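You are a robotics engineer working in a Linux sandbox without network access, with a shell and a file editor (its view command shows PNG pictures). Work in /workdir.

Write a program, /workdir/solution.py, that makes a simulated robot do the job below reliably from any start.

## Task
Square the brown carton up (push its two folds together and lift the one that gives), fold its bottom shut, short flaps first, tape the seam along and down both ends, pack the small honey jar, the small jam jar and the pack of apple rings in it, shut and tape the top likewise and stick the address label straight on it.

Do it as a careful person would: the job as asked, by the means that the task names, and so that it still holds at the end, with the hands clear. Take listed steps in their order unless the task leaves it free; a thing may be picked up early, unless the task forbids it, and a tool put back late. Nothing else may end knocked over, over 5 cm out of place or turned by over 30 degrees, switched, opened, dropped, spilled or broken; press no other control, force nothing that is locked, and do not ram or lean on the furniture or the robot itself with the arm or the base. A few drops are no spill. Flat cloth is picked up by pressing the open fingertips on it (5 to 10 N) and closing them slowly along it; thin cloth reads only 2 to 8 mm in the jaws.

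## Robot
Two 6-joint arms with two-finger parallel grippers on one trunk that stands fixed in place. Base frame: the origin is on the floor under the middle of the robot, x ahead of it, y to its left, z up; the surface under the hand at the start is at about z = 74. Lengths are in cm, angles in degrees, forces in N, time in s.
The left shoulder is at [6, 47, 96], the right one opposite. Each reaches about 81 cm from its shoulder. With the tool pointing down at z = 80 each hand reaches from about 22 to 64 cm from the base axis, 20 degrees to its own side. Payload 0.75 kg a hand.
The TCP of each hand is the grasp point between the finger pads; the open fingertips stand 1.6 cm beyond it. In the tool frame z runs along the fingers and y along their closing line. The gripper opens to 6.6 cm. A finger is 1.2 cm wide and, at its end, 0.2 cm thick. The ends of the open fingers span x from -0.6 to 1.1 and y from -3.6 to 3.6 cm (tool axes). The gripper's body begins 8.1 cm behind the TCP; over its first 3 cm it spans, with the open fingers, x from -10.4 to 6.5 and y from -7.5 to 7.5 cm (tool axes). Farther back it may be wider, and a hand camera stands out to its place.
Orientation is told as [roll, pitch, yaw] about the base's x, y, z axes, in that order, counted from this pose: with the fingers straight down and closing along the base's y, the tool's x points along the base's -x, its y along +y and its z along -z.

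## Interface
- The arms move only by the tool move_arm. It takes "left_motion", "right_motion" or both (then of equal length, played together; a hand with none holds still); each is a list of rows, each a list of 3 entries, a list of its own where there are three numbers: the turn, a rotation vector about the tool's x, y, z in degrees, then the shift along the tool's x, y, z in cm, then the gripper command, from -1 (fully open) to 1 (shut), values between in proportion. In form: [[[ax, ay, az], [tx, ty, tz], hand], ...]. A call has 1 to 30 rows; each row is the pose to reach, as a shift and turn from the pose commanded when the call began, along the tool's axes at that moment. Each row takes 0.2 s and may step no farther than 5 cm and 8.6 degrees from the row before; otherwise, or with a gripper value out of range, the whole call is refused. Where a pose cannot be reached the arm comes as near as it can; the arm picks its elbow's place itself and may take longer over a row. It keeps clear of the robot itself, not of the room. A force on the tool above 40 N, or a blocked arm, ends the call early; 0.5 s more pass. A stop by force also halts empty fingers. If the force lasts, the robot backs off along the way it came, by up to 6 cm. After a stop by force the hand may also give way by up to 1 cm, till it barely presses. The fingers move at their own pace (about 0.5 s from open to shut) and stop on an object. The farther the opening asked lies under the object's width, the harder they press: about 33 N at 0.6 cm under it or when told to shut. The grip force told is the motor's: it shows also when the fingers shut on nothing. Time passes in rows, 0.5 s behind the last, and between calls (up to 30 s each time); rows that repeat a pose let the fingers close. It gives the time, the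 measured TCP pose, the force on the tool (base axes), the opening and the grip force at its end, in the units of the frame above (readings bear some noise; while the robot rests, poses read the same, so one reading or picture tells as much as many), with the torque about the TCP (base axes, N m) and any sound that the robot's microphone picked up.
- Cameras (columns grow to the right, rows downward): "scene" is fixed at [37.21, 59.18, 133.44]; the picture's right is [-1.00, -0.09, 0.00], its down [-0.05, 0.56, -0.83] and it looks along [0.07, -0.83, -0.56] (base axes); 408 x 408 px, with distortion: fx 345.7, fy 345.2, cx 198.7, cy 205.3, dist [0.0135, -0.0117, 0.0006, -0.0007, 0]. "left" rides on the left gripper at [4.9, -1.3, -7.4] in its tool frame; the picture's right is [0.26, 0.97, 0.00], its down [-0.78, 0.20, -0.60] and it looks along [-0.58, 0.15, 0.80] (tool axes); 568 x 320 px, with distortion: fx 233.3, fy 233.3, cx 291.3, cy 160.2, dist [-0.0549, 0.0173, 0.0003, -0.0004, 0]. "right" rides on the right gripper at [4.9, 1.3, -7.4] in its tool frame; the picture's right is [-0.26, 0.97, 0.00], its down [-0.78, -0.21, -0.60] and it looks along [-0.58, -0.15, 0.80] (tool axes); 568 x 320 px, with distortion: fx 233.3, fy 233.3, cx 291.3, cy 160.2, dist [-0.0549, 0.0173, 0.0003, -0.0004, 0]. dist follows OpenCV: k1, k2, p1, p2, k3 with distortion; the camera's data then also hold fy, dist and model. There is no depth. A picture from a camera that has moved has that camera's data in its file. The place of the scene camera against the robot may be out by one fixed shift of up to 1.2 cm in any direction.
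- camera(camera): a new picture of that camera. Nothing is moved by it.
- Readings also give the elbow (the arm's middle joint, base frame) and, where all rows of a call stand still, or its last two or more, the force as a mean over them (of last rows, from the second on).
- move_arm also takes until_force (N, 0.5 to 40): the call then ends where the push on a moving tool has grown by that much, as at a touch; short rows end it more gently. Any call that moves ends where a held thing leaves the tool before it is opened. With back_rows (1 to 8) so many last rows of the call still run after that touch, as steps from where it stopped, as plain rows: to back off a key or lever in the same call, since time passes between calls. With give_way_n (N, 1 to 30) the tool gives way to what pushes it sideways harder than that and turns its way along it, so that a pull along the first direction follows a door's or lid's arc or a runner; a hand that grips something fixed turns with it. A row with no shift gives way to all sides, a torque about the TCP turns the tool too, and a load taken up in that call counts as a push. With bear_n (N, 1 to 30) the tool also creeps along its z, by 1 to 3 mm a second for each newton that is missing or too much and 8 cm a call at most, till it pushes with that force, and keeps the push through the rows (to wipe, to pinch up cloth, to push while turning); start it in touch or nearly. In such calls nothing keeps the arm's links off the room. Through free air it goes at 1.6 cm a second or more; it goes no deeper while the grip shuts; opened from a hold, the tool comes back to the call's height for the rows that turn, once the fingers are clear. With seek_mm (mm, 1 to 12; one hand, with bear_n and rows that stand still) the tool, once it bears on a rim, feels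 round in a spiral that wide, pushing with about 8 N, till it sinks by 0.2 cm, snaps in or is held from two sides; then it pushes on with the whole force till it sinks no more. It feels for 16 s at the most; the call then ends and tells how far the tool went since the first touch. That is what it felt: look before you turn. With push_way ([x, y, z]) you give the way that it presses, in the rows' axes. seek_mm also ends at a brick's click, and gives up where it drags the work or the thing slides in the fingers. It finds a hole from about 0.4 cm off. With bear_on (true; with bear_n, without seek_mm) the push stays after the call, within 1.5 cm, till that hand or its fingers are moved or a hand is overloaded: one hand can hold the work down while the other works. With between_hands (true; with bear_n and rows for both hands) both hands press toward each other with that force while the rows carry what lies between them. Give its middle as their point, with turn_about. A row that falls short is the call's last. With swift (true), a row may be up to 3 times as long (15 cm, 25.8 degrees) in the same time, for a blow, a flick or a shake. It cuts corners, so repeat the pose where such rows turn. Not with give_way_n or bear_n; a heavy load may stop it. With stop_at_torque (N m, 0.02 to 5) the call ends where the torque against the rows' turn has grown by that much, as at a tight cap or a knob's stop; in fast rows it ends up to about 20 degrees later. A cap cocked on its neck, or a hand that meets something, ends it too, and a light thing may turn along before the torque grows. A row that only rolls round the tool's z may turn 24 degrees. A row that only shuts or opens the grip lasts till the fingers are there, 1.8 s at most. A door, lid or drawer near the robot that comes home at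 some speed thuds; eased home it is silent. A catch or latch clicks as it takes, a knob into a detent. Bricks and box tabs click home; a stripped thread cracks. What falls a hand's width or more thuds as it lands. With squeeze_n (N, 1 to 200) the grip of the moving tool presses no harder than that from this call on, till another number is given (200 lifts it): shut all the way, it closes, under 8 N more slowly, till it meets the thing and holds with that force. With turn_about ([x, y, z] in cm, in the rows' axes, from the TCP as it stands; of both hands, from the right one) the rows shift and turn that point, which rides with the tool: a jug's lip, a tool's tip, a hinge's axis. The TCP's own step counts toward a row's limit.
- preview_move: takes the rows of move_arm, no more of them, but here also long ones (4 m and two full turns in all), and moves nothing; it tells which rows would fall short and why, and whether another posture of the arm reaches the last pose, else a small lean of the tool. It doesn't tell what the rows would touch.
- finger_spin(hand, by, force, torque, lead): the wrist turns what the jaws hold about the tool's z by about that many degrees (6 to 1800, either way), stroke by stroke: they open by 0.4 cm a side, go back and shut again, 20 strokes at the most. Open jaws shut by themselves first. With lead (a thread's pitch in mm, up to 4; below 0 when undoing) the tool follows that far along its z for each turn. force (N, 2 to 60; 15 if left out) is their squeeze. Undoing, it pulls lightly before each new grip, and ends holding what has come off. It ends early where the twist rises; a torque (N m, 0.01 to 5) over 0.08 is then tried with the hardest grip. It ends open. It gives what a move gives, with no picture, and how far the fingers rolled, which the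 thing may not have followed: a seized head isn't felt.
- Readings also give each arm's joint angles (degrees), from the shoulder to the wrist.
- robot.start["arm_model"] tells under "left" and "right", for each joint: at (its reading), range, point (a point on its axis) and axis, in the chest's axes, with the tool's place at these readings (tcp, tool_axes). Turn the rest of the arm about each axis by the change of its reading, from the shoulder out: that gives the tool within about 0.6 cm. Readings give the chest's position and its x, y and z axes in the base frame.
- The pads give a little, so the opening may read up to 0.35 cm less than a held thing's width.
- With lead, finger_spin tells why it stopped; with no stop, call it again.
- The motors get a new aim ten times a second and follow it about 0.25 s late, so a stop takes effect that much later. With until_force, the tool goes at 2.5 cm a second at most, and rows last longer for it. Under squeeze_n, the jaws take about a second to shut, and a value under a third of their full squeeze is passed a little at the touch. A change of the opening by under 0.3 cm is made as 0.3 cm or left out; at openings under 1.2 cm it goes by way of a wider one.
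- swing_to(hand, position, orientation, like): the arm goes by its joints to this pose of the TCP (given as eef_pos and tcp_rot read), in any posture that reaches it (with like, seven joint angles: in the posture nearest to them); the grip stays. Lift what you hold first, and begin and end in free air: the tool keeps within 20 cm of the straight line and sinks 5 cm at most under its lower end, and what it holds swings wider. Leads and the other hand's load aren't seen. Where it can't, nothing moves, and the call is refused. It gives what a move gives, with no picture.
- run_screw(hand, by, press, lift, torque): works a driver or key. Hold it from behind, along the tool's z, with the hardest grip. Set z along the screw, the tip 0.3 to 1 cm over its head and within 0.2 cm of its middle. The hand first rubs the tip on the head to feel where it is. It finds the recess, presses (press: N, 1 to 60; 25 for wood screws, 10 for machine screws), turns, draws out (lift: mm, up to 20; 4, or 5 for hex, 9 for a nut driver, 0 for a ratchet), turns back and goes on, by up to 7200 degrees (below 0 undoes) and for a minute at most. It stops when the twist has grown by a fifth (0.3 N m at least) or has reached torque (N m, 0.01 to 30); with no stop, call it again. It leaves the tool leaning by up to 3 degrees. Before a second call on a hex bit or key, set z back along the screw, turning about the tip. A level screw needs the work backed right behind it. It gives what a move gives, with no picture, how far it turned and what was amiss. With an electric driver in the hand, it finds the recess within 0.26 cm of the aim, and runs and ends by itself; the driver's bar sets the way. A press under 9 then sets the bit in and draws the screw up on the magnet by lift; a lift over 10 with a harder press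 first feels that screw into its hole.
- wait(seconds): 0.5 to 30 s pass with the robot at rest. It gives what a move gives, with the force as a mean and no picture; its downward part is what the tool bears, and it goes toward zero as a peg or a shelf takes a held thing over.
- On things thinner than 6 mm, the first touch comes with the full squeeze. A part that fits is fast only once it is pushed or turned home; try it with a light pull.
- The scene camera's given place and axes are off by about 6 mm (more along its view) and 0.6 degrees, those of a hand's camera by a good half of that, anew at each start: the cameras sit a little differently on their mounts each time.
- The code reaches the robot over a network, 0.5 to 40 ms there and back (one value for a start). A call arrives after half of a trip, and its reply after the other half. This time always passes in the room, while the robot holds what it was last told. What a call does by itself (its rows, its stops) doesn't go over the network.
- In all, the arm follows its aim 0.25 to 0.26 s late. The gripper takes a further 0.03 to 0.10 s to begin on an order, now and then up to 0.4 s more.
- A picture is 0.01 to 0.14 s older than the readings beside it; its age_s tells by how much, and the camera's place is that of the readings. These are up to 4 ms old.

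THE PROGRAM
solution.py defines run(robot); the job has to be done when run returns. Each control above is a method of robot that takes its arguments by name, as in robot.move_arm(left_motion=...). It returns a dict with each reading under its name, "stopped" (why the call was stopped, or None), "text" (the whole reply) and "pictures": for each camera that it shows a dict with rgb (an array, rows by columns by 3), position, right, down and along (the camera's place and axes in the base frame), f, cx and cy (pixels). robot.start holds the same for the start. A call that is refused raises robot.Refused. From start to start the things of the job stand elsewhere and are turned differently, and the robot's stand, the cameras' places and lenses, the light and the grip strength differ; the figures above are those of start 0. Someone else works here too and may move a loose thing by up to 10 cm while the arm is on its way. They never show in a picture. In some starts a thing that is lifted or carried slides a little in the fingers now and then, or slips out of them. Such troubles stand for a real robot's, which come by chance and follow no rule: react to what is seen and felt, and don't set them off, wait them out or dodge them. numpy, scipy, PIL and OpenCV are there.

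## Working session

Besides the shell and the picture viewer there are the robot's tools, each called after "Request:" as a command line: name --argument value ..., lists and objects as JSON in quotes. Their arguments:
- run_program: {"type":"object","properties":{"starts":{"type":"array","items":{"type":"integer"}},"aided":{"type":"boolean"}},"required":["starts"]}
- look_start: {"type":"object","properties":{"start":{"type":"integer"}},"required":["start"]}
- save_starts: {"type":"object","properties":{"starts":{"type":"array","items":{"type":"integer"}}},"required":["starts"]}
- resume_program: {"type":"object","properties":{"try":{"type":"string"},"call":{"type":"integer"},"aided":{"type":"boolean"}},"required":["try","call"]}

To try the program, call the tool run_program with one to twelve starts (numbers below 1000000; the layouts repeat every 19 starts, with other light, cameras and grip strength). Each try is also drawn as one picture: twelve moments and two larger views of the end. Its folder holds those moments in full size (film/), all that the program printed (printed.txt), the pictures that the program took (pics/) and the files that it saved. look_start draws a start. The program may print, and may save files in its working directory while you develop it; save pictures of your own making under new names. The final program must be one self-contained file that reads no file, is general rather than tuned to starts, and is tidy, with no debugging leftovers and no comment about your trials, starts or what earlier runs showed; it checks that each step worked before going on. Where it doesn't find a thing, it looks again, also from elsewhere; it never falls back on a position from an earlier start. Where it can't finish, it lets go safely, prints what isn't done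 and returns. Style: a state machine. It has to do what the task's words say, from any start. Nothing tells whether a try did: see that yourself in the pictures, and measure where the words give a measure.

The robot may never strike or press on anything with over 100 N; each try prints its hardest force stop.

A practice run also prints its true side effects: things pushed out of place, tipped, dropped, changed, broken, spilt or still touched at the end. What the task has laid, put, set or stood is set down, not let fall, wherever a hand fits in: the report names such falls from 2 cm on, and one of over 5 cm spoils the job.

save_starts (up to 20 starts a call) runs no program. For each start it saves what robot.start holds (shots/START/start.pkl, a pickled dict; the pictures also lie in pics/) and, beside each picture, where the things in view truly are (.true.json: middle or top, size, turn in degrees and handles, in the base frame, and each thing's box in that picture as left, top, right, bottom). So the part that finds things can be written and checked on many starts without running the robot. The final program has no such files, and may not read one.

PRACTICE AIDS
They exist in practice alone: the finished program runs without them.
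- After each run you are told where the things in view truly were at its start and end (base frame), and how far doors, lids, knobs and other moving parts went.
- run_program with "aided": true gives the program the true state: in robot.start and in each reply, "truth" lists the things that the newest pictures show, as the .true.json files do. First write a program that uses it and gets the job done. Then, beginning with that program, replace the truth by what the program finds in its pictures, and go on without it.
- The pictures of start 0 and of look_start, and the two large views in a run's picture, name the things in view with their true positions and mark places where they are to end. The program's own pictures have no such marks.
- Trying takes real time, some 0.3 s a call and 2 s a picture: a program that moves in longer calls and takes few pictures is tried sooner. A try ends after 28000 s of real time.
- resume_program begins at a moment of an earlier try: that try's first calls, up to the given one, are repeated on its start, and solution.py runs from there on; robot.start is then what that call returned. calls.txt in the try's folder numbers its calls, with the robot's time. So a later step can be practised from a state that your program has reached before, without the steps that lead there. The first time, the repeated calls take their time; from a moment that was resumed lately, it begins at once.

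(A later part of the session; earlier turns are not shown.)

```bash
cd /workdir && cat dev/src/a_geometry.py dev/src/b_robot.py
```

```text
"""Square up a carton, tape its bottom, pack it, tape its top and label it.

Lengths are in cm, angles in degrees and forces in N; poses are 4x4 matrices in the base frame.
The carton's frame has u along the seam, w across it and z up.
"""
import collections
import contextlib
import functools
import itertools
import re

import cv2
import numpy as np
from scipy.optimize import least_squares
from scipy.spatial.transform import Rotation

X, Y, Z = np.eye(3)
TABLE = 74.0
TABLE_EDGE = 27.0  # the table begins at this x or nearer
HANDS = ("left", "right")


# ---------------------------------------------------------------- geometry

def vec(*values):
    return np.array(values, float)


def unit(v):
    return np.asarray(v, float) / np.linalg.norm(v)


def sin(a):
    return np.sin(np.radians(a))


def cos(a):
    return np.cos(np.radians(a))


def wrap(a, period=360):
    return (a + period / 2) % period - period / 2


def heading(v):
    return np.degrees(np.arctan2(v[1], v[0]))


def rx(a):
    c, s = cos(a), sin(a)
    return np.array([[1, 0, 0], [0, c, -s], [0, s, c]])


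def ry(a):
    c, s = cos(a), sin(a)
    return np.array([[c, 0, s], [0, 1, 0], [-s, 0, c]])


def rz(a):
    c, s = cos(a), sin(a)
    return np.array([[c, -s, 0], [s, c, 0], [0, 0, 1]])


def from_rotvec(v):
    return cv2.Rodrigues(np.radians(np.asarray(v, float)))[0]


def to_rotvec(R):
    return Rotation.from_matrix(R).as_rotvec(degrees=True)


def pose(p=(0, 0, 0), R=None):
    M = np.eye(4)
    M[:3, 3] = p
    if R is not None:
        M[:3, :3] = R
    return M


def planar(x, y, yaw, z=TABLE):
    return pose((x, y, z), rz(yaw))


def twist(v):
    """The pose for three shifts and a rotation vector."""
    return pose(v[:3], from_rotvec(v[3:]))


def inverse(M):
    return pose(-M[:3, :3].T @ M[:3, 3], M[:3, :3].T)


def apply(M, points):
    return np.asarray(points, float) @ M[:3, :3].T + M[:3, 3]


def shifted(M, d):
    return pose(M[:3, 3] + d, M[:3, :3])


def backed(M, d):
    """The tool pose M drawn back along its fingers."""
    return shifted(M, -d * M[:3, 2])


def about(point, axis, angle):
    R = from_rotvec(unit(axis) * angle)
    return pose(point - R @ point, R)


def blend(A, B, s):
    turn = to_rotvec(A[:3, :3].T @ B[:3, :3])
    return pose(A[:3, 3] + (B[:3, 3] - A[:3, 3]) * s, A[:3, :3] @ from_rotvec(turn * s))


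def distance(A, B):
    """Length and angle between two poses."""
    trace = np.trace(A[:3, :3].T @ B[:3, :3])
    return np.linalg.norm(A[:3, 3] - B[:3, 3]), np.degrees(np.arccos(np.clip((trace - 1) / 2, -1, 1)))


def aim(z, x):
    """The orientation whose z lies along z and whose x lies nearest to x."""
    z = unit(z)
    x = unit(x - z * np.dot(x, z))
    return np.column_stack([x, np.cross(z, x), z])


def grid(xs, ys, zs):
    return np.array(np.meshgrid(xs, ys, zs), float).reshape(3, -1).T


def best_of(candidates, cost, rooms, enough):
    """The candidate that leaves most room, counted up to enough, for the least cost; and that room.

    rooms(candidate) yields the room that is left in each respect.
    """
    best, best_room, best_value = None, -99.0, -np.inf
    for candidate in sorted(candidates, key=cost):
        room, price = enough, cost(candidate)
        if room - price <= best_value:
            break
        for value in rooms(candidate):
            room = min(room, value)
            if room - price <= best_value:
                break
        else:
            best, best_room, best_value = candidate, room, room - price
    return best, best_room
# ---------------------------------------------------------------- the robot

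OPEN = 6.6
TIP = 1.6  # the fingertips' place beyond the TCP
DOWN = np.diag([-1.0, 1, -1])


class Trouble(Exception):
    """A step did not turn out as it should."""


class Stopped(Trouble):
    """A move was cut short."""


def tip(point, R):
    """The tool pose that puts the middle between the fingertips at a point."""
    return pose(point - R[:, 2] * TIP, R)


@functools.lru_cache(None)
def hand_points(gap=OPEN):
    """Points on the outside of the fingers, their rail, the camera, the housing and the wrist."""
    points = [grid([-2.3, 2.3], np.linspace(-7.5, 7.5, 9), [-8.1, -11]), grid([4.3, 6.6], [-2.6, 0, 2.6], [-7.7, -10.2]),
              grid([-3.5, 3.5], [-3, 3], [-13, -16, -20])]
    points += [grid([x], [-3, 0, 3], [z]) for x, z in ((-7, -12.5), (-8.7, -11.5), (-10.4, -10.5), (-13, -13), (-12, -15.5))]
    for back in (0, 1, 2, 3, 4.5, 6, 7.4):
        points.append(grid(vec(-1, 0, 1) * (0.6 + 0.324 * back), vec(-1, 1) * (gap / 2 + 0.2 + 0.306 * back), [TIP - back]))
    return np.vstack(points)


def clearance(points, solids):
    """The least distance from the points to the solids, each a pose, half sizes and a radius around them."""
    places, halves, radii = (np.array(column) for column in zip(*solids))
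    x, y, z = (abs(places[:, :3, i] @ points.T - (places[:, :3, i] * places[:, :3, 3]).sum(1)[:, None]) - halves[:, i, None] for i in range(3))
    inside = np.minimum(np.maximum(np.maximum(x, y), z), 0)
    return ((np.sqrt(sum(np.maximum(beyond, 0) ** 2 for beyond in (x, y, z))) + inside).min(1) - radii).min()


class Arm:
    """One arm: its kinematics, what its readings are off by and what it was last told."""

    UPPER, FORE, HAND, BEND = 30.585, 30.0, 19.972, 11.225
    FLANGE = ry(-90) @ DOWN
    LOW, HIGH = vec(-175, -104, 2, -175, -105, -175), vec(175, 70, 172, 175, 126, 175)
    SAG = vec(0, -1.03, -0.33, 0, 0, 0)  # by how much a command has to lead a joint: against weight,
    PLAY = vec(0.17, 1.0, 0.45, 0.28, 0.3, 0.22)  # against friction,
    STIFFNESS = vec(2.9, 4.3, 3.6, 1.15, 1.8, 0.38)  # and against a load (N m per degree)

    def __init__(self, hand, reply):
        self.hand = hand
        self.shoulder = vec(6, 47 if hand == "left" else -47, 96)
        self.base = pose(self.shoulder)
        self.signs = vec(-1, 1, 1, -1, 1, -1) if hand == "left" else np.ones(6)
        self.offset = np.zeros(6)
        self.trend = np.zeros(6)
        self.jaws = OPEN
        self.read(reply)
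        self.rest()

    def read(self, reply):
        turn = Rotation.from_euler("xyz", reply[f"{self.hand}_tcp_rot"], degrees=True).as_matrix()
        self.told = pose(reply[f"{self.hand}_eef_pos"], turn @ DOWN)
        self.reading = self.refined(self.told, np.delete(reply[f"{self.hand}_joint angles"], 2) * self.signs)
        self.gap = reply[f"{self.hand}_finger_gap"]

    def refined(self, told, reading):
        q = self.solve(self.base @ shifted(told, -self.shoulder), reading)
        return reading if abs(q - reading).max() > 3 else q

    def as_told(self, reading):
        """The tool pose that the robot itself reckons from these joint readings."""
        return self.chain(reading, pose(self.shoulder))[0]

    def rest(self):
        """Note that the arm is commanded to where it is."""
        self.command, self.goal, self.load = self.told, self.tool, np.zeros(6)

    def settle(self):
        """Stay right here from now on, without leading the joints against their friction."""
        self.goal, self.trend = self.tool, np.zeros(6)

    @property
    def q(self):
        return self.reading + self.offset

    @property
    def tool(self):
        return self.forward(self.q)

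    def chain(self, q, base=None):
        """The tool's pose, a point on each joint's axis, and these axes."""
        base = self.base if base is None else base
        waist = base[:3, :3] @ rz(q[0])
        elbow = base[:3, 3] + waist @ ry(q[1] + self.BEND) @ Z * self.UPPER
        fore = waist @ ry(q[1] + q[2] - 90)
        wrist = elbow + fore[:, 0] * self.FORE
        rolled = fore @ rx(q[3])
        bent = rolled @ ry(q[4])
        R = bent @ rx(q[5]) @ self.FLANGE
        return (pose(wrist + R[:, 2] * self.HAND, R), np.array([base[:3, 3]] * 2 + [elbow] + [wrist] * 3),
                np.array([waist[:, 2], waist[:, 1], waist[:, 1], fore[:, 0], rolled[:, 1], bent[:, 0]]))

    def forward(self, q):
        return self.chain(q)[0]

    def solve(self, M, near=None):
        """Joint angles for a tool pose; with near, those of the nearer wrist posture. Out of reach, the elbow overshoots."""
        M = inverse(self.base) @ M
        d = M[:3, 3] - M[:3, 2] * self.HAND
        length = np.linalg.norm(d)
        span = min(max(length, 5), self.UPPER + self.FORE - 0.02)
        dip = np.degrees(np.arccos(d[2] / length))
        a, b = np.degrees(np.arccos([(m * m + span * span - n * n) / (2 * m * span)
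                                     for m, n in ((self.UPPER, self.FORE), (self.FORE, self.UPPER))]))
        W = (rz(heading(d)) @ ry(dip + b - 90)).T @ M[:3, :3] @ self.FLANGE.T
        wrist = np.degrees([np.arctan2(W[1, 0], -W[2, 0]), np.arccos(min(max(W[0, 0], -1), 1)), np.arctan2(W[0, 1], W[0, 2])])
        q = vec(heading(d), dip - a - self.BEND, a + b + self.BEND - 4 * abs(length - span), *wrist)
        if near is None:
            return q
        return min((near + wrap(option - near) for option in (q, self.flipped(q))), key=lambda o: abs(o - near).sum())

    @staticmethod
    def flipped(q):
        return wrap(q * vec(1, 1, 1, 1, -1, 1) + vec(0, 0, 0, 180, 0, 180))

    def margin(self, q):
        """Degrees left to the nearest joint limit or to the stretched elbow."""
        return min((q - self.offset - self.LOW).min(), (self.HIGH - q + self.offset).min(), q[2] - 22)

    def slack(self, M):
        """Degrees by which a pose lies within reach and away from the straight wrist."""
        q = self.solve(M)
        return min(self.margin(q * (1, 1, 1, 0, 1, 0)), q[4] - 6)

    def reach(self, M, near):
        """Joint angles within the limits for a tool pose; where need be, the tool leans about its fingertips."""
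        q = self.solve(M, near)
        if self.margin(q) >= 1:
            return q

        def miss(q):
            N = self.forward(q)
            return np.r_[apply(N, Z * TIP) - apply(M, Z * TIP), to_rotvec(N[:3, :3].T @ M[:3, :3]) / 25]

        low, high = np.maximum(self.LOW + self.offset, vec(-999, -999, 22, -999, -999, -999)) + 1, self.HIGH + self.offset - 1
        best = least_squares(miss, np.clip(q, low + 0.01, high - 0.01), bounds=(low, high), xtol=1e-4)
        if np.linalg.norm(best.fun) > 1.3:
            raise Trouble(f"the {self.hand} hand does not reach {M[:3, 3].round()}")
        return best.x

    def posture(self, way):
        """The joint angles at the start of a way from which all of it is best followed."""
        first = self.solve(way[0])
        poses = [blend(A, B, s) for A, B in zip(way, way[1:]) for s in np.linspace(0, 1, int(distance(A, B)[1] / 25) + 3)[1:]]
        options = []
        for start in (first, self.flipped(first)):
            joints = list(itertools.accumulate(poses, lambda q, M: self.solve(M, q), initial=start))
            least = min(self.margin(np.r_[0, 0, 90, q[3:]]) for q in joints)
            options.append((100 * min(least, 5) + 10 * min(least, 30) - abs(start - self.q).sum(), start))
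        return self.reach(way[0], max(options, key=lambda option: option[0])[1])

    def between(self, A, B, near=None):
        """Evenly spaced joint angles from pose A to pose B."""
        a, b = self.reach(A, near), self.solve(B)
        b = self.reach(B, min(b, self.flipped(b), key=lambda q: abs(q - a).sum() - 50 * min(self.margin(q), 0)))
        return np.linspace(a, b, int(abs(b - a).max() / 10) + 3)

    def glide_way(self, A, B):
        return [self.forward(q) for q in self.between(A, B)]

    def body(self, q, gap=OPEN):
        """Points on the hand and along the forearm."""
        M, joints, _ = self.chain(q)
        fore = np.linspace(joints[3], joints[2], 6)
        return np.vstack([apply(M, hand_points(gap)), fore - 3.5 * Z, fore + 3 * Y, fore - 3 * Y])

    def commands(self, targets):
        """The poses to command so that the tool gets to each target's pose and exerts its load there."""
        q, trend, out = self.q, self.trend, []
        for M, load, _ in targets:
            new = self.reach(M, q)
            moving = abs(new - q) > 0.06
            trend, q = np.where(moving, np.sign(new - q), trend), np.where(moving, new, q)
            _, joints, axes = self.chain(new)
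            torque = np.cross(axes, M[:3, 3] - joints) @ load[:3] / 100 + axes @ load[3:]
            lead = new - self.offset + self.SAG + self.PLAY * trend + torque / self.STIFFNESS
            out.append((self.as_told(np.clip(lead, self.LOW + 0.1, self.HIGH - 0.1)), trend))
        return out

    def stations(self, poses, loads, jaws):
        """A way as a list of (pose, load, opening) that begins with the present one; None keeps a value."""
        poses = np.reshape(self.goal if poses is None else poses, (-1, 4, 4))
        loads = np.atleast_2d(self.load if loads is None else np.asarray(loads, float))
        loads = np.pad(loads, ((0, 0), (0, 6 - loads.shape[1])))
        openings = np.atleast_1d(self.jaws if jaws is None else jaws)
        first = (self.goal, self.load, self.jaws if len(openings) > 1 else openings[0])
        return [first] + [tuple(v[min(i, len(v) - 1)] for v in (poses, loads, openings)) for i in range(len(poses))]


class Rig:
    """Moves both arms by true tool poses and by the forces that the tools are to exert."""

    def __init__(self, robot):
        self.robot = robot
        self.arms = {hand: Arm(hand, robot.start) for hand in HANDS}
        self.heard = []

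    def call(self, control, **arguments):
        try:
            reply = getattr(self.robot, control)(**arguments)
        except self.robot.Refused as refusal:
            raise Trouble(f"{control} was refused: {refusal}") from refusal
        for arm in self.arms.values():
            arm.read(reply)
        for line in reply["text"].splitlines():
            if line.startswith("heard:"):
                self.heard += [sound.strip() for sound in line[6:].split(",")]
        return reply

    def wait(self, seconds):
        self.call("wait", seconds=seconds)

    def swing(self, hand, q, splits=3):
        """Go to a posture by the joints; a swing that is refused is made in halves."""
        arm = self.arms[hand]
        M = arm.as_told(q - arm.offset)
        turn = Rotation.from_matrix(M[:3, :3] @ DOWN).as_euler("xyz", degrees=True)
        try:
            reply = self.call("swing_to", hand=hand, position=M[:3, 3].tolist(), orientation=turn.tolist(),
                              like=np.insert((q - arm.offset) * arm.signs, 2, 0).tolist())
        except Trouble:
            if not splits:
                raise
            self.swing(hand, (arm.q + q) / 2, splits - 1)
            return self.swing(hand, q, splits - 1)
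        arm.command, arm.goal, arm.load = M, arm.forward(q), np.zeros(6)
        if reply["stopped"]:
            arm.rest()
            raise Stopped(reply["stopped"])

    def go(self, hand, poses=None, force=None, jaws=None, **options):
        self.move({hand: (poses, force, jaws)}, **options)

    def glide(self, hand, M, **options):
        """Carry something to a pose so that the joints turn evenly. Rows cannot pass the straight wrist, a swing can."""
        arm = self.arms[hand]
        joints = arm.between(arm.goal, M, arm.q)
        straight = [i for i, q in enumerate(joints[:-1]) if abs(q[4]) < 14]
        if straight:
            self.go(hand, [arm.forward(q) for q in joints[:max(straight[0], 1)]], turn=8, **options)
            joints = joints[straight[-1] + 1:]
            self.swing(hand, joints[0])
        self.go(hand, [arm.forward(q) for q in joints], turn=8, **options)

    def move(self, ways, step=2.5, turn=6.0, hold=0, insist=False, **options):
        """Play a way (poses, loads, openings) for one hand or for each, in rows of at most step and turn.

        With insist it goes on after a few stops, as the joints' friction alone can cause them.
        """
        stations = {hand: self.arms[hand].stations(*way) for hand, way in ways.items()}
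        count = max(map(len, stations.values()))
        stations = {hand: way + way[-1:] * (count - len(way)) for hand, way in stations.items()}
        targets = {hand: [] for hand in ways}
        for i in range(1, count):
            pairs = {hand: way[i - 1:i + 1] for hand, way in stations.items()}
            rows = max(np.max(vec(*distance(a[0], b[0]), np.linalg.norm(b[1] - a[1]), 1) / (step, turn, 2, 1)) for a, b in pairs.values())
            for hand, (a, b) in pairs.items():
                targets[hand] += [(blend(a[0], b[0], s), a[1] + (b[1] - a[1]) * s, a[2] + (b[2] - a[2]) * s)
                                  for s in np.linspace(0, 1, int(rows + 0.999) + 1)[1:]]
        targets = {hand: way + way[-1:] * hold for hand, way in targets.items()}
        for _ in range(4):
            done = self.play(targets, insist, options)
            if done is None:
                return
            targets = {hand: way[done:] for hand, way in targets.items()}
        raise Stopped("the move is cut short again and again")

    def play(self, targets, insist, options):
        """Send the targets as rows. Returns None, or the target to go on from after a harmless stop."""
        commands = {hand: self.arms[hand].commands(way) for hand, way in targets.items()}
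        last, rows = {hand: self.arms[hand].command for hand in targets}, []
        for i in range(len(next(iter(targets.values())))):
            parts = max(np.max(vec(*distance(last[hand], commands[hand][i][0])) / (4.9, 8.4)) for hand in targets)
            for s in np.linspace(0, 1, int(parts) + 2)[1:]:
                rows.append((i, {hand: blend(last[hand], commands[hand][i][0], s) for hand in targets}))
            last = rows[-1][1]
        for first in range(0, len(rows), 30):
            batch, motions = rows[first:first + 30], {}
            for hand in targets:
                steps = [(inverse(self.arms[hand].command) @ poses[hand], targets[hand][i][2]) for i, poses in batch]
                motions[f"{hand}_motion"] = [[to_rotvec(D[:3, :3]).tolist(), D[:3, 3].tolist(), float(1 - 2 * np.clip(jaws / OPEN, 0, 1))]
                                             for D, jaws in steps]
            reply = self.call("move_arm", **motions, **options)
            cut = reply["stopped"] or next((line for line in reply["text"].splitlines() if "hand out of reach" in line), None)
            row = re.search(r"stopped in row (\d+)", cut or "")
            i, poses = batch[min(int(row[1]), len(batch)) - 1 if row else -1]
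            for hand in targets:
                arm = self.arms[hand]
                (arm.goal, arm.load, arm.jaws), arm.command, arm.trend = targets[hand][i], poses[hand], commands[hand][i][1]
                if cut:
                    arm.rest()
            empty = cut and all(targets[hand][i][2] > 0.5 for hand in targets if f"({hand} hand)" in cut)
            if cut and (empty if "left the tool" in cut else insist):
                return i
            if cut:
                raise Stopped(cut)
        return None

    def free(self, hand, joints, solids, gap=OPEN):
        """The least clearance from the solids while the joints go straight from each posture to the next."""
        arm = self.arms[hand]
        between = [q for a, b in zip(joints, joints[1:]) for q in np.linspace(a, b, int(abs((b - a) * (3, 3, 2, 1, 1, 0.7)).max() / 9) + 2)]
        return min(clearance(arm.body(q, gap), solids) for q in between)

    def travel(self, hand, way, solids):
        """Swing through free air to the first pose of a way, in the posture that suits all of it."""
        arm = self.arms[hand]
        goal = arm.posture(way)
        inward = [vec(0, 0, 0), vec(0, 0, 8), vec(-3, 0, 16), vec(-6, arm.shoulder[1] / 5, 22), vec(-10, arm.shoulder[1] / 2.5, 25)]
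        ends = [[q for q in (arm.solve(shifted(arm.forward(end), d), end) for d in inward) if arm.margin(q) > 0] or [end] for end in (arm.q, goal)]
        needed = min(3.0, *(clearance(arm.body(q), solids) - 0.3 for q in (arm.q, goal)))
        best = None
        for i, j in sorted(itertools.product(*(range(len(e)) for e in ends)), key=lambda pair: (max(pair), sum(pair))):
            joints = [arm.q, ends[0][i], ends[1][j], goal]
            room = self.free(hand, joints, solids)
            if best is None or room > best[0]:
                best = room, joints
            if room >= needed:
                break
        for a, b in zip(best[1], best[1][1:]):
            if abs(b - a).max() > 0.01:
                for q in np.linspace(a, b, int(abs((b - a) * (1.5, 1.5, 1.5, 1, 1, 0.4)).max() / 75) + 2)[1:]:
                    self.swing(hand, q)
```

```bash
cd /workdir && cat dev/src/c_vision.py dev/src/d_things.py
```

```text
# ---------------------------------------------------------------- vision

def ramp(value, zero, one):
    return np.clip((value - zero) / (one - zero), 0, 1)


def camera_pose(data):
    left, _, right = np.linalg.svd(np.column_stack([data["right"], data["down"], data["along"]]))
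    return pose(data["position"], left @ right)


class Picture:
    """An undistorted picture, with a map for each of the colours that the things have."""

    def __init__(self, eye, data, white=None):
        self.eye = eye
        self.K = np.array([[data["f"], 0, data["cx"]], [0, data.get("fy", data["f"]), data["cy"]], [0, 0, 1]])
        rgb = np.asarray(data["rgb"], np.float32)
        self.size = rgb.shape[1::-1]
        lens = np.asarray(data.get("dist", np.zeros(5)), float)
        u, v = cv2.initUndistortRectifyMap(self.K, lens, None, self.K, self.size, cv2.CV_32FC1)
        self.rgb = cv2.GaussianBlur(cv2.remap(rgb, u, v, cv2.INTER_LINEAR, borderMode=cv2.BORDER_REPLICATE), (0, 0), 0.7)
        self.told = self.pose = camera_pose(data)
        self.reading = None
        self.white = self.table_colour(white)
        self.maps = self.colour_maps()

    def table_colour(self, known):
        """The pale table gives the white balance; without enough of it in view only the exposure is renewed."""
        pixels, seen = self.project(grid(np.arange(30, 62), np.arange(-50, 40), [TABLE]))
        found = self.sample(self.rgb, pixels[seen][None])[0] if seen.any() else np.zeros((0, 3))
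        if known is None:
            found = found[found.max(1) < 252]
            return np.median(found[found.min(1) >= 0.85 * np.percentile(found.min(1), 85)], axis=0)
        tint = known / known.mean()
        found = found / tint
        pale = found.mean(1)[(np.ptp(found, axis=1) < 0.12 * found.mean(1)) & (found.mean(1) > 70)]
        return tint * (np.percentile(pale, 65) if len(pale) > 40 else np.percentile(self.rgb, 95))

    def colour_maps(self):
        light = np.log(self.rgb / self.white + 0.02)
        red, yellow = light[..., 0] - light[..., 1], light[..., 1] - light[..., 2]
        level = np.exp(light).max(2)
        vivid = np.hypot(red, yellow)
        hue = np.degrees(np.arctan2(yellow, red))
        lit = ramp(level, 0.10, 0.18)
        dark = np.maximum(1 - lit, ramp(level, 0.50, 0.40) * ramp(vivid, 0.24, 0.16))
        warm = lit * ramp(hue, 20, 32) * ramp(hue, 82, 72)
        maps = {
            "dark": dark,
            "slate": ramp(level, 0.68, 0.55) * np.maximum(dark, ramp(yellow, 0.08, 0.0) * ramp(vivid, 0.4, 0.3)),
            "card": warm * ramp(vivid, 0.17, 0.32),
            "orange": warm * ramp(vivid, 0.40, 0.60),
            "red": lit * ramp(red, 0.30, 0.50) * ramp(hue, 30, 18),
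            "yellow": lit * ramp(yellow, 0.45, 0.70) * ramp(hue, 62, 70) * ramp(hue, 100, 92),
            "green": lit * ramp(red, -0.08, -0.20) * ramp(yellow, 0.10, 0.30),
            "blue": lit * ramp(red, -0.10, -0.25) * ramp(yellow, -0.10, -0.22),
            "cream": ramp(level, 0.45, 0.6) * ramp(yellow, 0.08, 0.15) * ramp(yellow, 0.5, 0.4) * ramp(red, 0.10, 0.05),
            "pale": ramp(level, 0.40, 0.55) * ramp(vivid, 0.28, 0.16),
        }
        maps["paper"] = maps["pale"]
        return {name: (values * 255).astype(np.uint8) for name, values in maps.items()}

    def share(self, colour, pixels):
        """How much the picture has of a colour at some pixels, from 0 to 1."""
        return self.sample(self.maps[colour], pixels) / 255

    def project(self, points, camera=None):
        """Pixels of the points, and which of them lie in the picture."""
        local = apply(inverse(self.pose if camera is None else camera), points)
        pixels = local[..., :2] / np.maximum(local[..., 2:], 0.1) * self.K[[0, 1], [0, 1]] + self.K[:2, 2]
        return pixels, (local[..., 2] > 1) & (pixels > 3).all(-1) & (pixels < vec(*self.size) - 4).all(-1)

    def rays(self, pixels):
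        flat = (pixels - self.K[:2, 2]) / self.K[[0, 1], [0, 1]]
        return np.column_stack([flat, np.ones(len(flat))]) @ self.pose[:3, :3].T

    @staticmethod
    def sample(image, pixels):
        pixels = np.clip(pixels, -9, 9999).astype(np.float32)
        return cv2.remap(image, pixels[..., 0], pixels[..., 1], cv2.INTER_LINEAR, borderMode=cv2.BORDER_REPLICATE)


class Prism:
    """A convex part of a thing: an outline drawn out along z, with sample points on its edges."""

    def __init__(self, outline, low, high, colour, spacing=0.6):
        self.colour = colour
        outline = np.asarray(outline, float)
        lower, upper = [np.column_stack([outline, np.full(len(outline), z)]) for z in (low, high)]
        sides = np.cross(np.roll(lower, -1, 0) - lower, Z)
        self.normals = np.vstack([sides / np.linalg.norm(sides, axis=1)[:, None], Z, -Z])
        self.offsets = np.r_[(self.normals[:-2] * lower).sum(1), high, -low]
        points, tangents = [], []
        for a, b in zip(np.vstack([lower, upper, lower]), np.vstack([np.roll(lower, -1, 0), np.roll(upper, -1, 0), upper])):
            count = round(np.linalg.norm(b - a) / spacing + 0.1 * (len(outline) > 4))
            if count > 1 or len(outline) > 4:
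                count = max(count, 1)
                points += [a + (b - a) * (i + 0.5) / count for i in range(count)]
                tangents += [unit(b - a)] * count
        self.points, self.tangents = np.array(points), np.array(tangents)

    def depth(self, place, origin, rays):
        """How far along each ray the part begins; infinite where the ray misses it."""
        normals = self.normals @ place[:3, :3].T
        room = self.offsets + normals @ (place[:3, 3] - origin)
        slope = rays @ normals.T
        with np.errstate(divide="ignore", invalid="ignore"):
            reach = room / slope
        enter = np.where(slope < 0, reach, 0).max(1)
        leave = np.where(slope > 0, reach, np.inf).min(1)
        return np.where(enter < leave, enter, np.inf)


def block(xs, ys, zs, colour, spacing=0.6):
    return Prism([(xs[0], ys[0]), (xs[1], ys[0]), (xs[1], ys[1]), (xs[0], ys[1])], *zs, colour, spacing)


def drum(x, y, radius, zs, colour):
    return Prism([(x + radius * cos(a), y + radius * sin(a)) for a in range(0, 360, 12)], *zs, colour)


def outline_points(picture, parts, places):
    """The edge samples at which this picture should show one colour of the thing ending.

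    Returns for each its part, its place on that part, its pixel, the outward normal and the pixels per cm there.
    """
    owner = np.concatenate([np.full(len(part.points), i) for i, part in enumerate(parts)])
    local = np.vstack([part.points for part in parts])
    world = np.vstack([apply(M, part.points) for part, M in zip(parts, places)])
    along = np.vstack([part.tangents @ M[:3, :3].T for part, M in zip(parts, places)])
    pixels, seen = picture.project(world)
    way = picture.project(world + 0.05 * along)[0] - pixels
    length = np.linalg.norm(way, axis=1)
    own = apply(inverse(picture.pose), world)[:, 2]
    seen &= length > 0.2 * 0.05 * picture.K[0, 0] / np.maximum(own, 1)
    owner, local, pixels, own = owner[seen], local[seen], pixels[seen], own[seen]
    normal = (way[seen] / length[seen, None]) @ vec([0, 1], [-1, 0])
    colours = np.array([part.colour for part in parts] + [""])

    def front(offset):
        rays = picture.rays(pixels + offset)
        depths = np.array([part.depth(M, picture.pose[:3, 3], rays) for part, M in zip(parts, places)])
        return np.where(np.isfinite(depths.min(0)), depths.argmin(0), -1), depths.min(0)

    (a, depth_a), (b, depth_b) = front(-0.3 * normal), front(0.3 * normal)
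    flip = (b == owner) & (a != owner)
    normal[flip] *= -1
    inner, outer = np.where(flip, b, a), np.where(flip, a, b)
    keep = (inner == owner) & (colours[outer] != colours[inner]) & (np.minimum(depth_a, depth_b) > own - 1.2)
    keep &= (colours[owner] != "hidden") & (colours[outer] != "hidden")
    return owner[keep], local[keep], pixels[keep], normal[keep], picture.K[0, 0] / own[keep]


def match_edges(picture, colour, pixels, normals, reach):
    """Along each normal: where the colour ends, how clearly it does, and whether that spot is open to view."""
    steps = np.arange(-reach - 4, reach + 4.1, 0.5)
    lines = pixels[:, None] + normals[:, None] * steps[:, None]
    rgb = np.log(picture.sample(picture.rgb, lines) + 20)
    change = np.zeros(lines.shape[:2])
    change[:, 1:-1] = np.linalg.norm(rgb[:, 2:] - rgb[:, :-2], axis=2)
    dark = picture.share("dark", lines)
    outside = (lines < 1).any(2) | (lines > vec(*picture.size) - 2).any(2)

    def side(values, way):
        return np.mean([np.roll(values, -way * k, 1) for k in (3, 4, 5, 6)], axis=0)

    own = picture.share(colour, lines)
    score = (side(own, -1) - side(own, 1)) * (0.7 + 0.3 * np.minimum(change / 0.08, 1))
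    if colour in ("pale", "paper", "cream"):
        light = np.maximum(picture.share("pale", lines), own)
        score = np.maximum(score, side(light, -1) * np.minimum(change / 0.08, 0.8))
    blocked = outside * 1.0 if colour in ("paper", "slate") else np.maximum(dark, outside)
    free = 1 - np.maximum(side(blocked, 1), side(blocked, -1))
    score = score * free * (abs(steps) <= reach)
    best = (score * (1 - 0.3 * (steps / reach) ** 2)).argmax(1)
    rows = np.arange(len(best))[:, None]
    near = np.clip(best[:, None] + np.arange(-3, 4), 0, len(steps) - 1)
    weight = np.maximum(change[rows, near] - 0.6 * change[rows, near].max(1, keepdims=True), 1e-9)
    offset = (weight * steps[near]).sum(1) / weight.sum(1)
    return offset, np.minimum(score[rows[:, 0], best], 1), free[:, len(steps) // 2] > 0.7


def find_edges(picture, parts, places, reach):
    owner, local, pixels, normals, scale = outline_points(picture, parts, places)
    offset, clarity, open_view = np.zeros(len(owner)), np.zeros(len(owner)), np.zeros(len(owner), bool)
    for colour in {parts[i].colour for i in owner}:
        chosen = np.array([parts[i].colour == colour for i in owner])
        offset[chosen], clarity[chosen], open_view[chosen] = match_edges(picture, colour, pixels[chosen], normals[chosen], reach)
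    return dict(owner=owner, local=local, normals=normals, target=pixels + normals * offset[:, None],
                offset=offset, clarity=clarity, open_view=open_view, found=(clarity > 0.3) & (abs(offset) < np.maximum(2, 0.2 * scale)))


def fit(parts, model, start, spread, pictures, cameras=None, reaches=(14, 9, 6, 4, 3, 3)):
    """Bring a model's outline onto the pictures.

    model(x) gives the parts' poses and cameras(x) those of the pictures; start and spread are the prior
    for x. Returns x, its uncertainty and, for each picture, how many of the outline's samples were found
    and how many were open to view.
    """
    x, prior = np.array(start, float), np.diag(1 / np.square(spread))
    cameras = cameras or (lambda x: [picture.pose for picture in pictures])

    def misses(x, edges):
        places, out = np.array(model(x)), []
        for picture, camera, e in zip(pictures, cameras(x), edges):
            M = places[e["owner"]]
            world = np.einsum("nij,nj->ni", M[:, :3, :3], e["local"]) + M[:, :3, 3]
            out.append(((picture.project(world, camera)[0] - e["target"]) * e["normals"]).sum(1))
        return np.concatenate(out)

    def look(reach):
        for picture, camera in zip(pictures, cameras(x)):
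            picture.pose = camera
        return [find_edges(picture, parts, model(x), reach) for picture in pictures]

    for reach in reaches:
        edges = look(reach)
        trust = ramp(np.concatenate([e["clarity"] for e in edges]), 0.25, 0.6)
        miss = misses(x, edges)
        slopes = np.column_stack([(misses(x + 0.01 * d, edges) - miss) / 0.01 for d in np.eye(len(x))])
        step = np.zeros(len(x))
        for scale in np.maximum(vec(1, 0.6, 0.35, 0.25) * reach, 0.8):
            weight = trust / (1 + ((miss + slopes @ step) / scale) ** 2) ** 2 / max(2.0, reach / 2) ** 2
            information = slopes.T @ (slopes * weight[:, None]) + prior
            step = -np.linalg.solve(information, slopes.T @ (weight * miss) + prior @ (x - start))
        x += step
    support = [(e["found"].sum(), e["open_view"].sum()) for e in look(reaches[-1])]
    return x, np.sqrt(np.diag(np.linalg.inv(information))), np.array(support)


def likeness(picture, parts, places, shifts):
    """How well the picture's colours suit a thing, from -1 to 1, for each of some small shifts of it."""
    corners = np.vstack([apply(M, part.points) for part, M in zip(parts, places)])
    pixels, seen = picture.project(corners)
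    own = apply(inverse(picture.pose), corners)[:, 2]
    if seen.mean() < 0.2 or own.min() < 3:
        return np.zeros(len(shifts))
    low, high = pixels.min(0), pixels.max(0)
    columns, rows = np.linspace(low - (high - low) * 0.12, high + (high - low) * 0.12, 22).T
    rays = picture.rays(grid(columns, rows, [0])[:, :2])
    depths = np.array([part.depth(M, picture.pose[:3, 3], rays) for part, M in zip(parts, places)])
    hit = np.isfinite(depths.min(0))
    colours = np.where(hit, np.array([part.colour for part in parts])[depths.argmin(0)], "")
    points = picture.pose[:3, 3] + rays * np.where(hit, depths.min(0), own.mean())[:, None]
    pixels, seen = picture.project(points + shifts[:, None])
    dark, scores, weights = picture.share("dark", pixels), [], []
    for colour in set(colours) - {"", "hidden"}:
        inside = colours == colour
        ring = (cv2.dilate(inside.reshape(22, 22).astype(np.uint8), np.ones((5, 5))).ravel() > 0) & ~hit
        value = picture.share(colour, pixels) * seen
        against = np.maximum(1 - value - dark, 0) * seen
        scores.append((value - 0.3 * against)[:, inside].mean(1) - (value[:, ring].mean(1) if ring.any() else 0))
        weights.append(np.sqrt(inside.sum()))
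    return np.average(scores, axis=0, weights=weights) if scores else np.zeros(len(shifts))


def search(parts, model, zone, yaws, pictures, count=3):
    """The few unlike places (x, y, yaw) in a zone of the table at which the pictures best show a thing."""
    shifts = grid(np.arange(-4.5, 5, 1.5), np.arange(-4.5, 5, 1.5), [0])
    tiles = grid(*(np.arange(low + 5, high + 4, 10.5) for low, high in zone), yaws)
    scores = [sum(likeness(picture, parts, model(tile), shifts) for picture in pictures) for tile in tiles]
    scores, places, found = np.ravel(scores), (tiles[:, None] + shifts).reshape(-1, 3), []
    while len(found) < count and scores.max() > -99:
        found.append(places[scores.argmax()])
        scores[(np.linalg.norm(places[:, :2] - found[-1][:2], axis=1) < 4) & (abs(wrap(places[:, 2] - found[-1][2])) < 25)] = -99
    return found


class Eyes:
    """Takes pictures, and knows what the joints' readings and the cameras' told places are off by."""

    JOINTS, BASE, MOUNT = (0.8, 0.7, 0.7, 3, 1.8, 3), (0.8, 0.8, 0.3, 0.4, 0.4, 0.01), (0.3, 0.3, 0.8, 0.4, 0.4, 0.4)
    SPREAD = vec(JOINTS, BASE, MOUNT, JOINTS, BASE, MOUNT, (1.2, 1.2, 1.8, 0.9, 0.9, 0.9))

    def __init__(self, rig):
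        self.rig, self.arms = rig, rig.arms
        self.errors = np.zeros(self.SPREAD.shape)
        self.white = {}
        self.chance = np.random.default_rng(0)
        self.mount = {hand: inverse(rig.arms[hand].told) @ camera_pose(rig.robot.start["pictures"][hand]) for hand in HANDS}

    def take(self, eye):
        if eye in self.arms:
            self.rig.wait(0.5)
        picture = Picture(eye, self.rig.robot.camera(camera=eye)["pictures"][eye], self.white.get(eye))
        self.white.setdefault(eye, picture.white)
        if eye in self.arms:
            picture.reading = self.arms[eye].refined(picture.told @ inverse(self.mount[eye]), self.arms[eye].reading)
            picture.mount = inverse(self.arms[eye].as_told(picture.reading)) @ picture.told
        picture.pose = self.camera(picture, self.errors)
        return picture

    def camera(self, picture, errors):
        if picture.eye == "scene":
            return picture.told @ twist(errors[6])
        arm = self.arms[picture.eye]
        joints, base, mount = errors[3 * HANDS.index(picture.eye):][:3]
        return arm.chain(picture.reading + joints, pose(arm.shoulder) @ twist(base))[0] @ picture.mount @ twist(mount)

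    def calibrate(self, parts, model, place, pictures):
        """Find the errors from pictures of one thing. Returns its place and the pictures' support."""
        x, _, support = fit(parts, lambda x: model(x[:3]), np.r_[place, 0 * self.SPREAD.ravel()], np.r_[3, 3, 5, self.SPREAD.ravel()],
                            pictures, lambda x: [self.camera(picture, x[3:].reshape(-1, 6)) for picture in pictures],
                            (30, 24, 18, 12, 8, 5, 4, 3, 3))
        self.errors = x[3:].reshape(-1, 6)
        for i, arm in enumerate(self.arms.values()):
            arm.offset, arm.base = self.errors[3 * i], pose(arm.shoulder) @ twist(self.errors[3 * i + 1])
            arm.goal = arm.tool
        return x[:3], support

    def viewpoint(self, hand, target, offset, roll):
        """The tool pose whose camera sees the target above the fingertips, from the target plus the offset."""
        camera = pose(target + offset, aim(-offset, rz(roll) @ X) @ rx(-18))
        return camera @ inverse(self.mount[hand])




# ---------------------------------------------------------------- the things

CARD = 0.35
FLAP = 7.15
HINGE = (4.8, 4.42)  # height of the long and of the short flaps' creases over the middle of the walls


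def carton_parts():
    parts = []
    for i in range(4):
        half = (10.0, 7.0)[i % 2]
        parts.append(block((-half, half), (-HINGE[i % 2], HINGE[i % 2]), (-CARD, 0), "card", 0.8))
        parts += [block((-half + (0.05, 0.39)[i % 2], half - (0.05, 0.39)[i % 2]), (0, FLAP), (-CARD / 2, CARD / 2), "card", 0.8)] * 2
    return parts


CARTON = carton_parts()


def carton_places(M, corner, upper, lower):
    """Poses of the walls and flaps. M lies in the middle of the tube with y along it, corner is the
    angle between the walls, upper and lower are the angles of the flaps toward +y and -y."""
    c, s = cos(corner), sin(corner)
    places = []
    walls = [((-7 * c, 0, -7 * s), 0), ((10, 0, 0), corner), ((7 * c, 0, 7 * s), 180), ((-10, 0, 0), 180 + corner)]
    for i, (middle, turn) in enumerate(walls):
        wall = M @ pose(middle, ry(-turn))
        places += [wall, wall @ pose((0, HINGE[i % 2], -CARD / 2), rx(upper[i])),
                   wall @ pose((0, -HINGE[i % 2], -CARD / 2), rz(180) @ rx(lower[i]))]
    return places


def lying_carton(place):
    """The carton on its front wall, from x, y and yaw of its middle when flat, and the angle of its corners."""
    corner = place[3] if len(place) > 3 else 2
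    M = planar(*place[:3]) @ pose((7 * cos(corner) - 7, 0, CARD + 7 * sin(corner)))
    return carton_places(M, corner, [0] * 4, [0] * 4)


RIM_ON_FLAPS, RIM_ON_BOTTOM = TABLE + 16.75, TABLE + 9.9
FAR_LONG, FAR_SHORT, NEAR_LONG, NEAR_SHORT = 5, 6, 7, 8  # the upper flaps at +w, +u, -w and -u
LONGS, SHORTS = [FAR_LONG, NEAR_LONG], [FAR_SHORT, NEAR_SHORT]


def on_bottom(place):
    return len(place) > 4 and place[3] < RIM_ON_BOTTOM + 3


def standing_carton(place):
    """The upright carton, from x, y, yaw and height of its rim, its corners' angle and its upper flaps' angles."""
    M = planar(*place[:4]) @ pose((0, 0, -HINGE[0]), rx(90))
    return carton_places(M, place[4], place[5:], [90 * on_bottom(place)] * 4)


def carton_model(place):
    return standing_carton(place) if len(place) > 4 else lying_carton(place)


def carton_points(places):
    return np.vstack([apply(M, part.points[::3]) for part, M in zip(CARTON, places)])


def carton_solid(places):
    """A block around the whole carton."""
    points = apply(inverse(places[0]), carton_points(places))
    return places[0] @ pose((points.min(0) + points.max(0)) / 2), np.ptp(points, axis=0) / 2, 0


class Thing:
    """A rigid thing on the table. Its place is x, y, yaw and the height of its foot."""

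    def __init__(self, name, parts, solids, yaws, zone, quality, foot=TABLE):
        self.name, self.parts, self.shapes, self.yaws, self.zone, self.foot = name, parts, solids, yaws, zone, foot
        self.quality = quality  # that a find must have to be believed

    def model(self, place):
        return [planar(*place) if len(place) > 3 else planar(*place, self.foot)] * len(self.parts)

    def solids(self, place):
        return [(planar(*place) @ pose(middle), vec(*half), radius) for middle, half, radius in self.shapes]


LEFT_ZONE, RIGHT_ZONE, WHOLE_TABLE = ((25, 66), (-10, 32)), ((33, 64), (-60, -28)), ((22, 74), (-62, 42))
JAR_SOLID = [((0, 0, 2.4), (0, 0, 2.4), 2.5), ((0, 0, 3.4), (1.8, 1.8, 3.4), 0)]

GUN = Thing("tape gun",
            [drum(3.4, 0.85, 5.4, (0.5, 5.3), "orange"), drum(3.4, 0.85, 3.7, (0.5, 5.45), "red"),
             block((-15.35, -2.6), (-2.77, -0.67), (1.4, 4.4), "red")],
            [((3.4, 0.85, 2.9), (2.2, 5.4, 2.9), 0), ((3.4, 0.85, 2.9), (5.4, 2.2, 2.9), 0), ((3.4, 0.85, 2.9), (4.2, 4.2, 2.9), 0),
             ((-9.3, -1.72, 2.2), (6.1, 1.2, 2.2), 0), ((11.2, -3.6, 2.9), (4.2, 2.7, 2.9), 0)],
            range(-50, 51, 10), RIGHT_ZONE, 100)
HONEY = Thing("honey jar", [drum(0, 0, 2.35, (5.5, 6.8), "yellow"), drum(0, 0, 2.45, (0, 5.2), "hidden")],
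              JAR_SOLID, [0], LEFT_ZONE, 20, TABLE + 0.8)
JAM = Thing("jam jar", [drum(0, 0, 2.38, (5.5, 6.8), "pale"), drum(0, 0, 2.4, (4.1, 5.2), "red"), drum(0, 0, 2.45, (0, 4.1), "hidden")],
            JAR_SOLID, [0], LEFT_ZONE, 20, TABLE + 0.8)
PACK = Thing("pack of apple rings", [block((-3.95, 3.95), (-2.25, 2.25), (0, 7), "cream", 0.4)]
             + [block(ends, (-2.24, 2.24), (0, 6.99), "green", 0.4) for ends in ((-4, -3.9), (3.9, 4))],
             [((0, 0, 3.5), (4, 2.25, 3.5), 0)], range(-90, 90, 15), LEFT_ZONE, 35, TABLE + 0.8)
BOARD = Thing("board", [block((-5, 5), (-10, 10), (0, 0.8), "blue"), block((-2.5, 2.5), (-9.6, 9.6), (0.8, 7.6), "hidden")],
              [((0, 0, 0.4), (5, 10, 0.4), 0)], range(-90, 90, 10), LEFT_ZONE, 45)
FEEDER = Thing("label feeder", [block((-3.2, 3.2), (-4.8, 4.8), (7.45, 7.5), "paper", 0.4), block((-6, 6), (-1.6, 9.4), (0, 7.2), "slate")],
               [((0, 3.5, 3.75), (6, 5.9, 3.75), 0), ((0, 0, 7.4), (3.2, 4.8, 0.2), 0)], range(-140, -39, 10), LEFT_ZONE, 25)
LABEL = [block((-4.8, 4.8), (-3.2, 3.2), (0, 0.05), "paper", 0.4)]
GOODS = (HONEY, JAM, PACK)
THINGS = (GUN, FEEDER, BOARD) + GOODS
```

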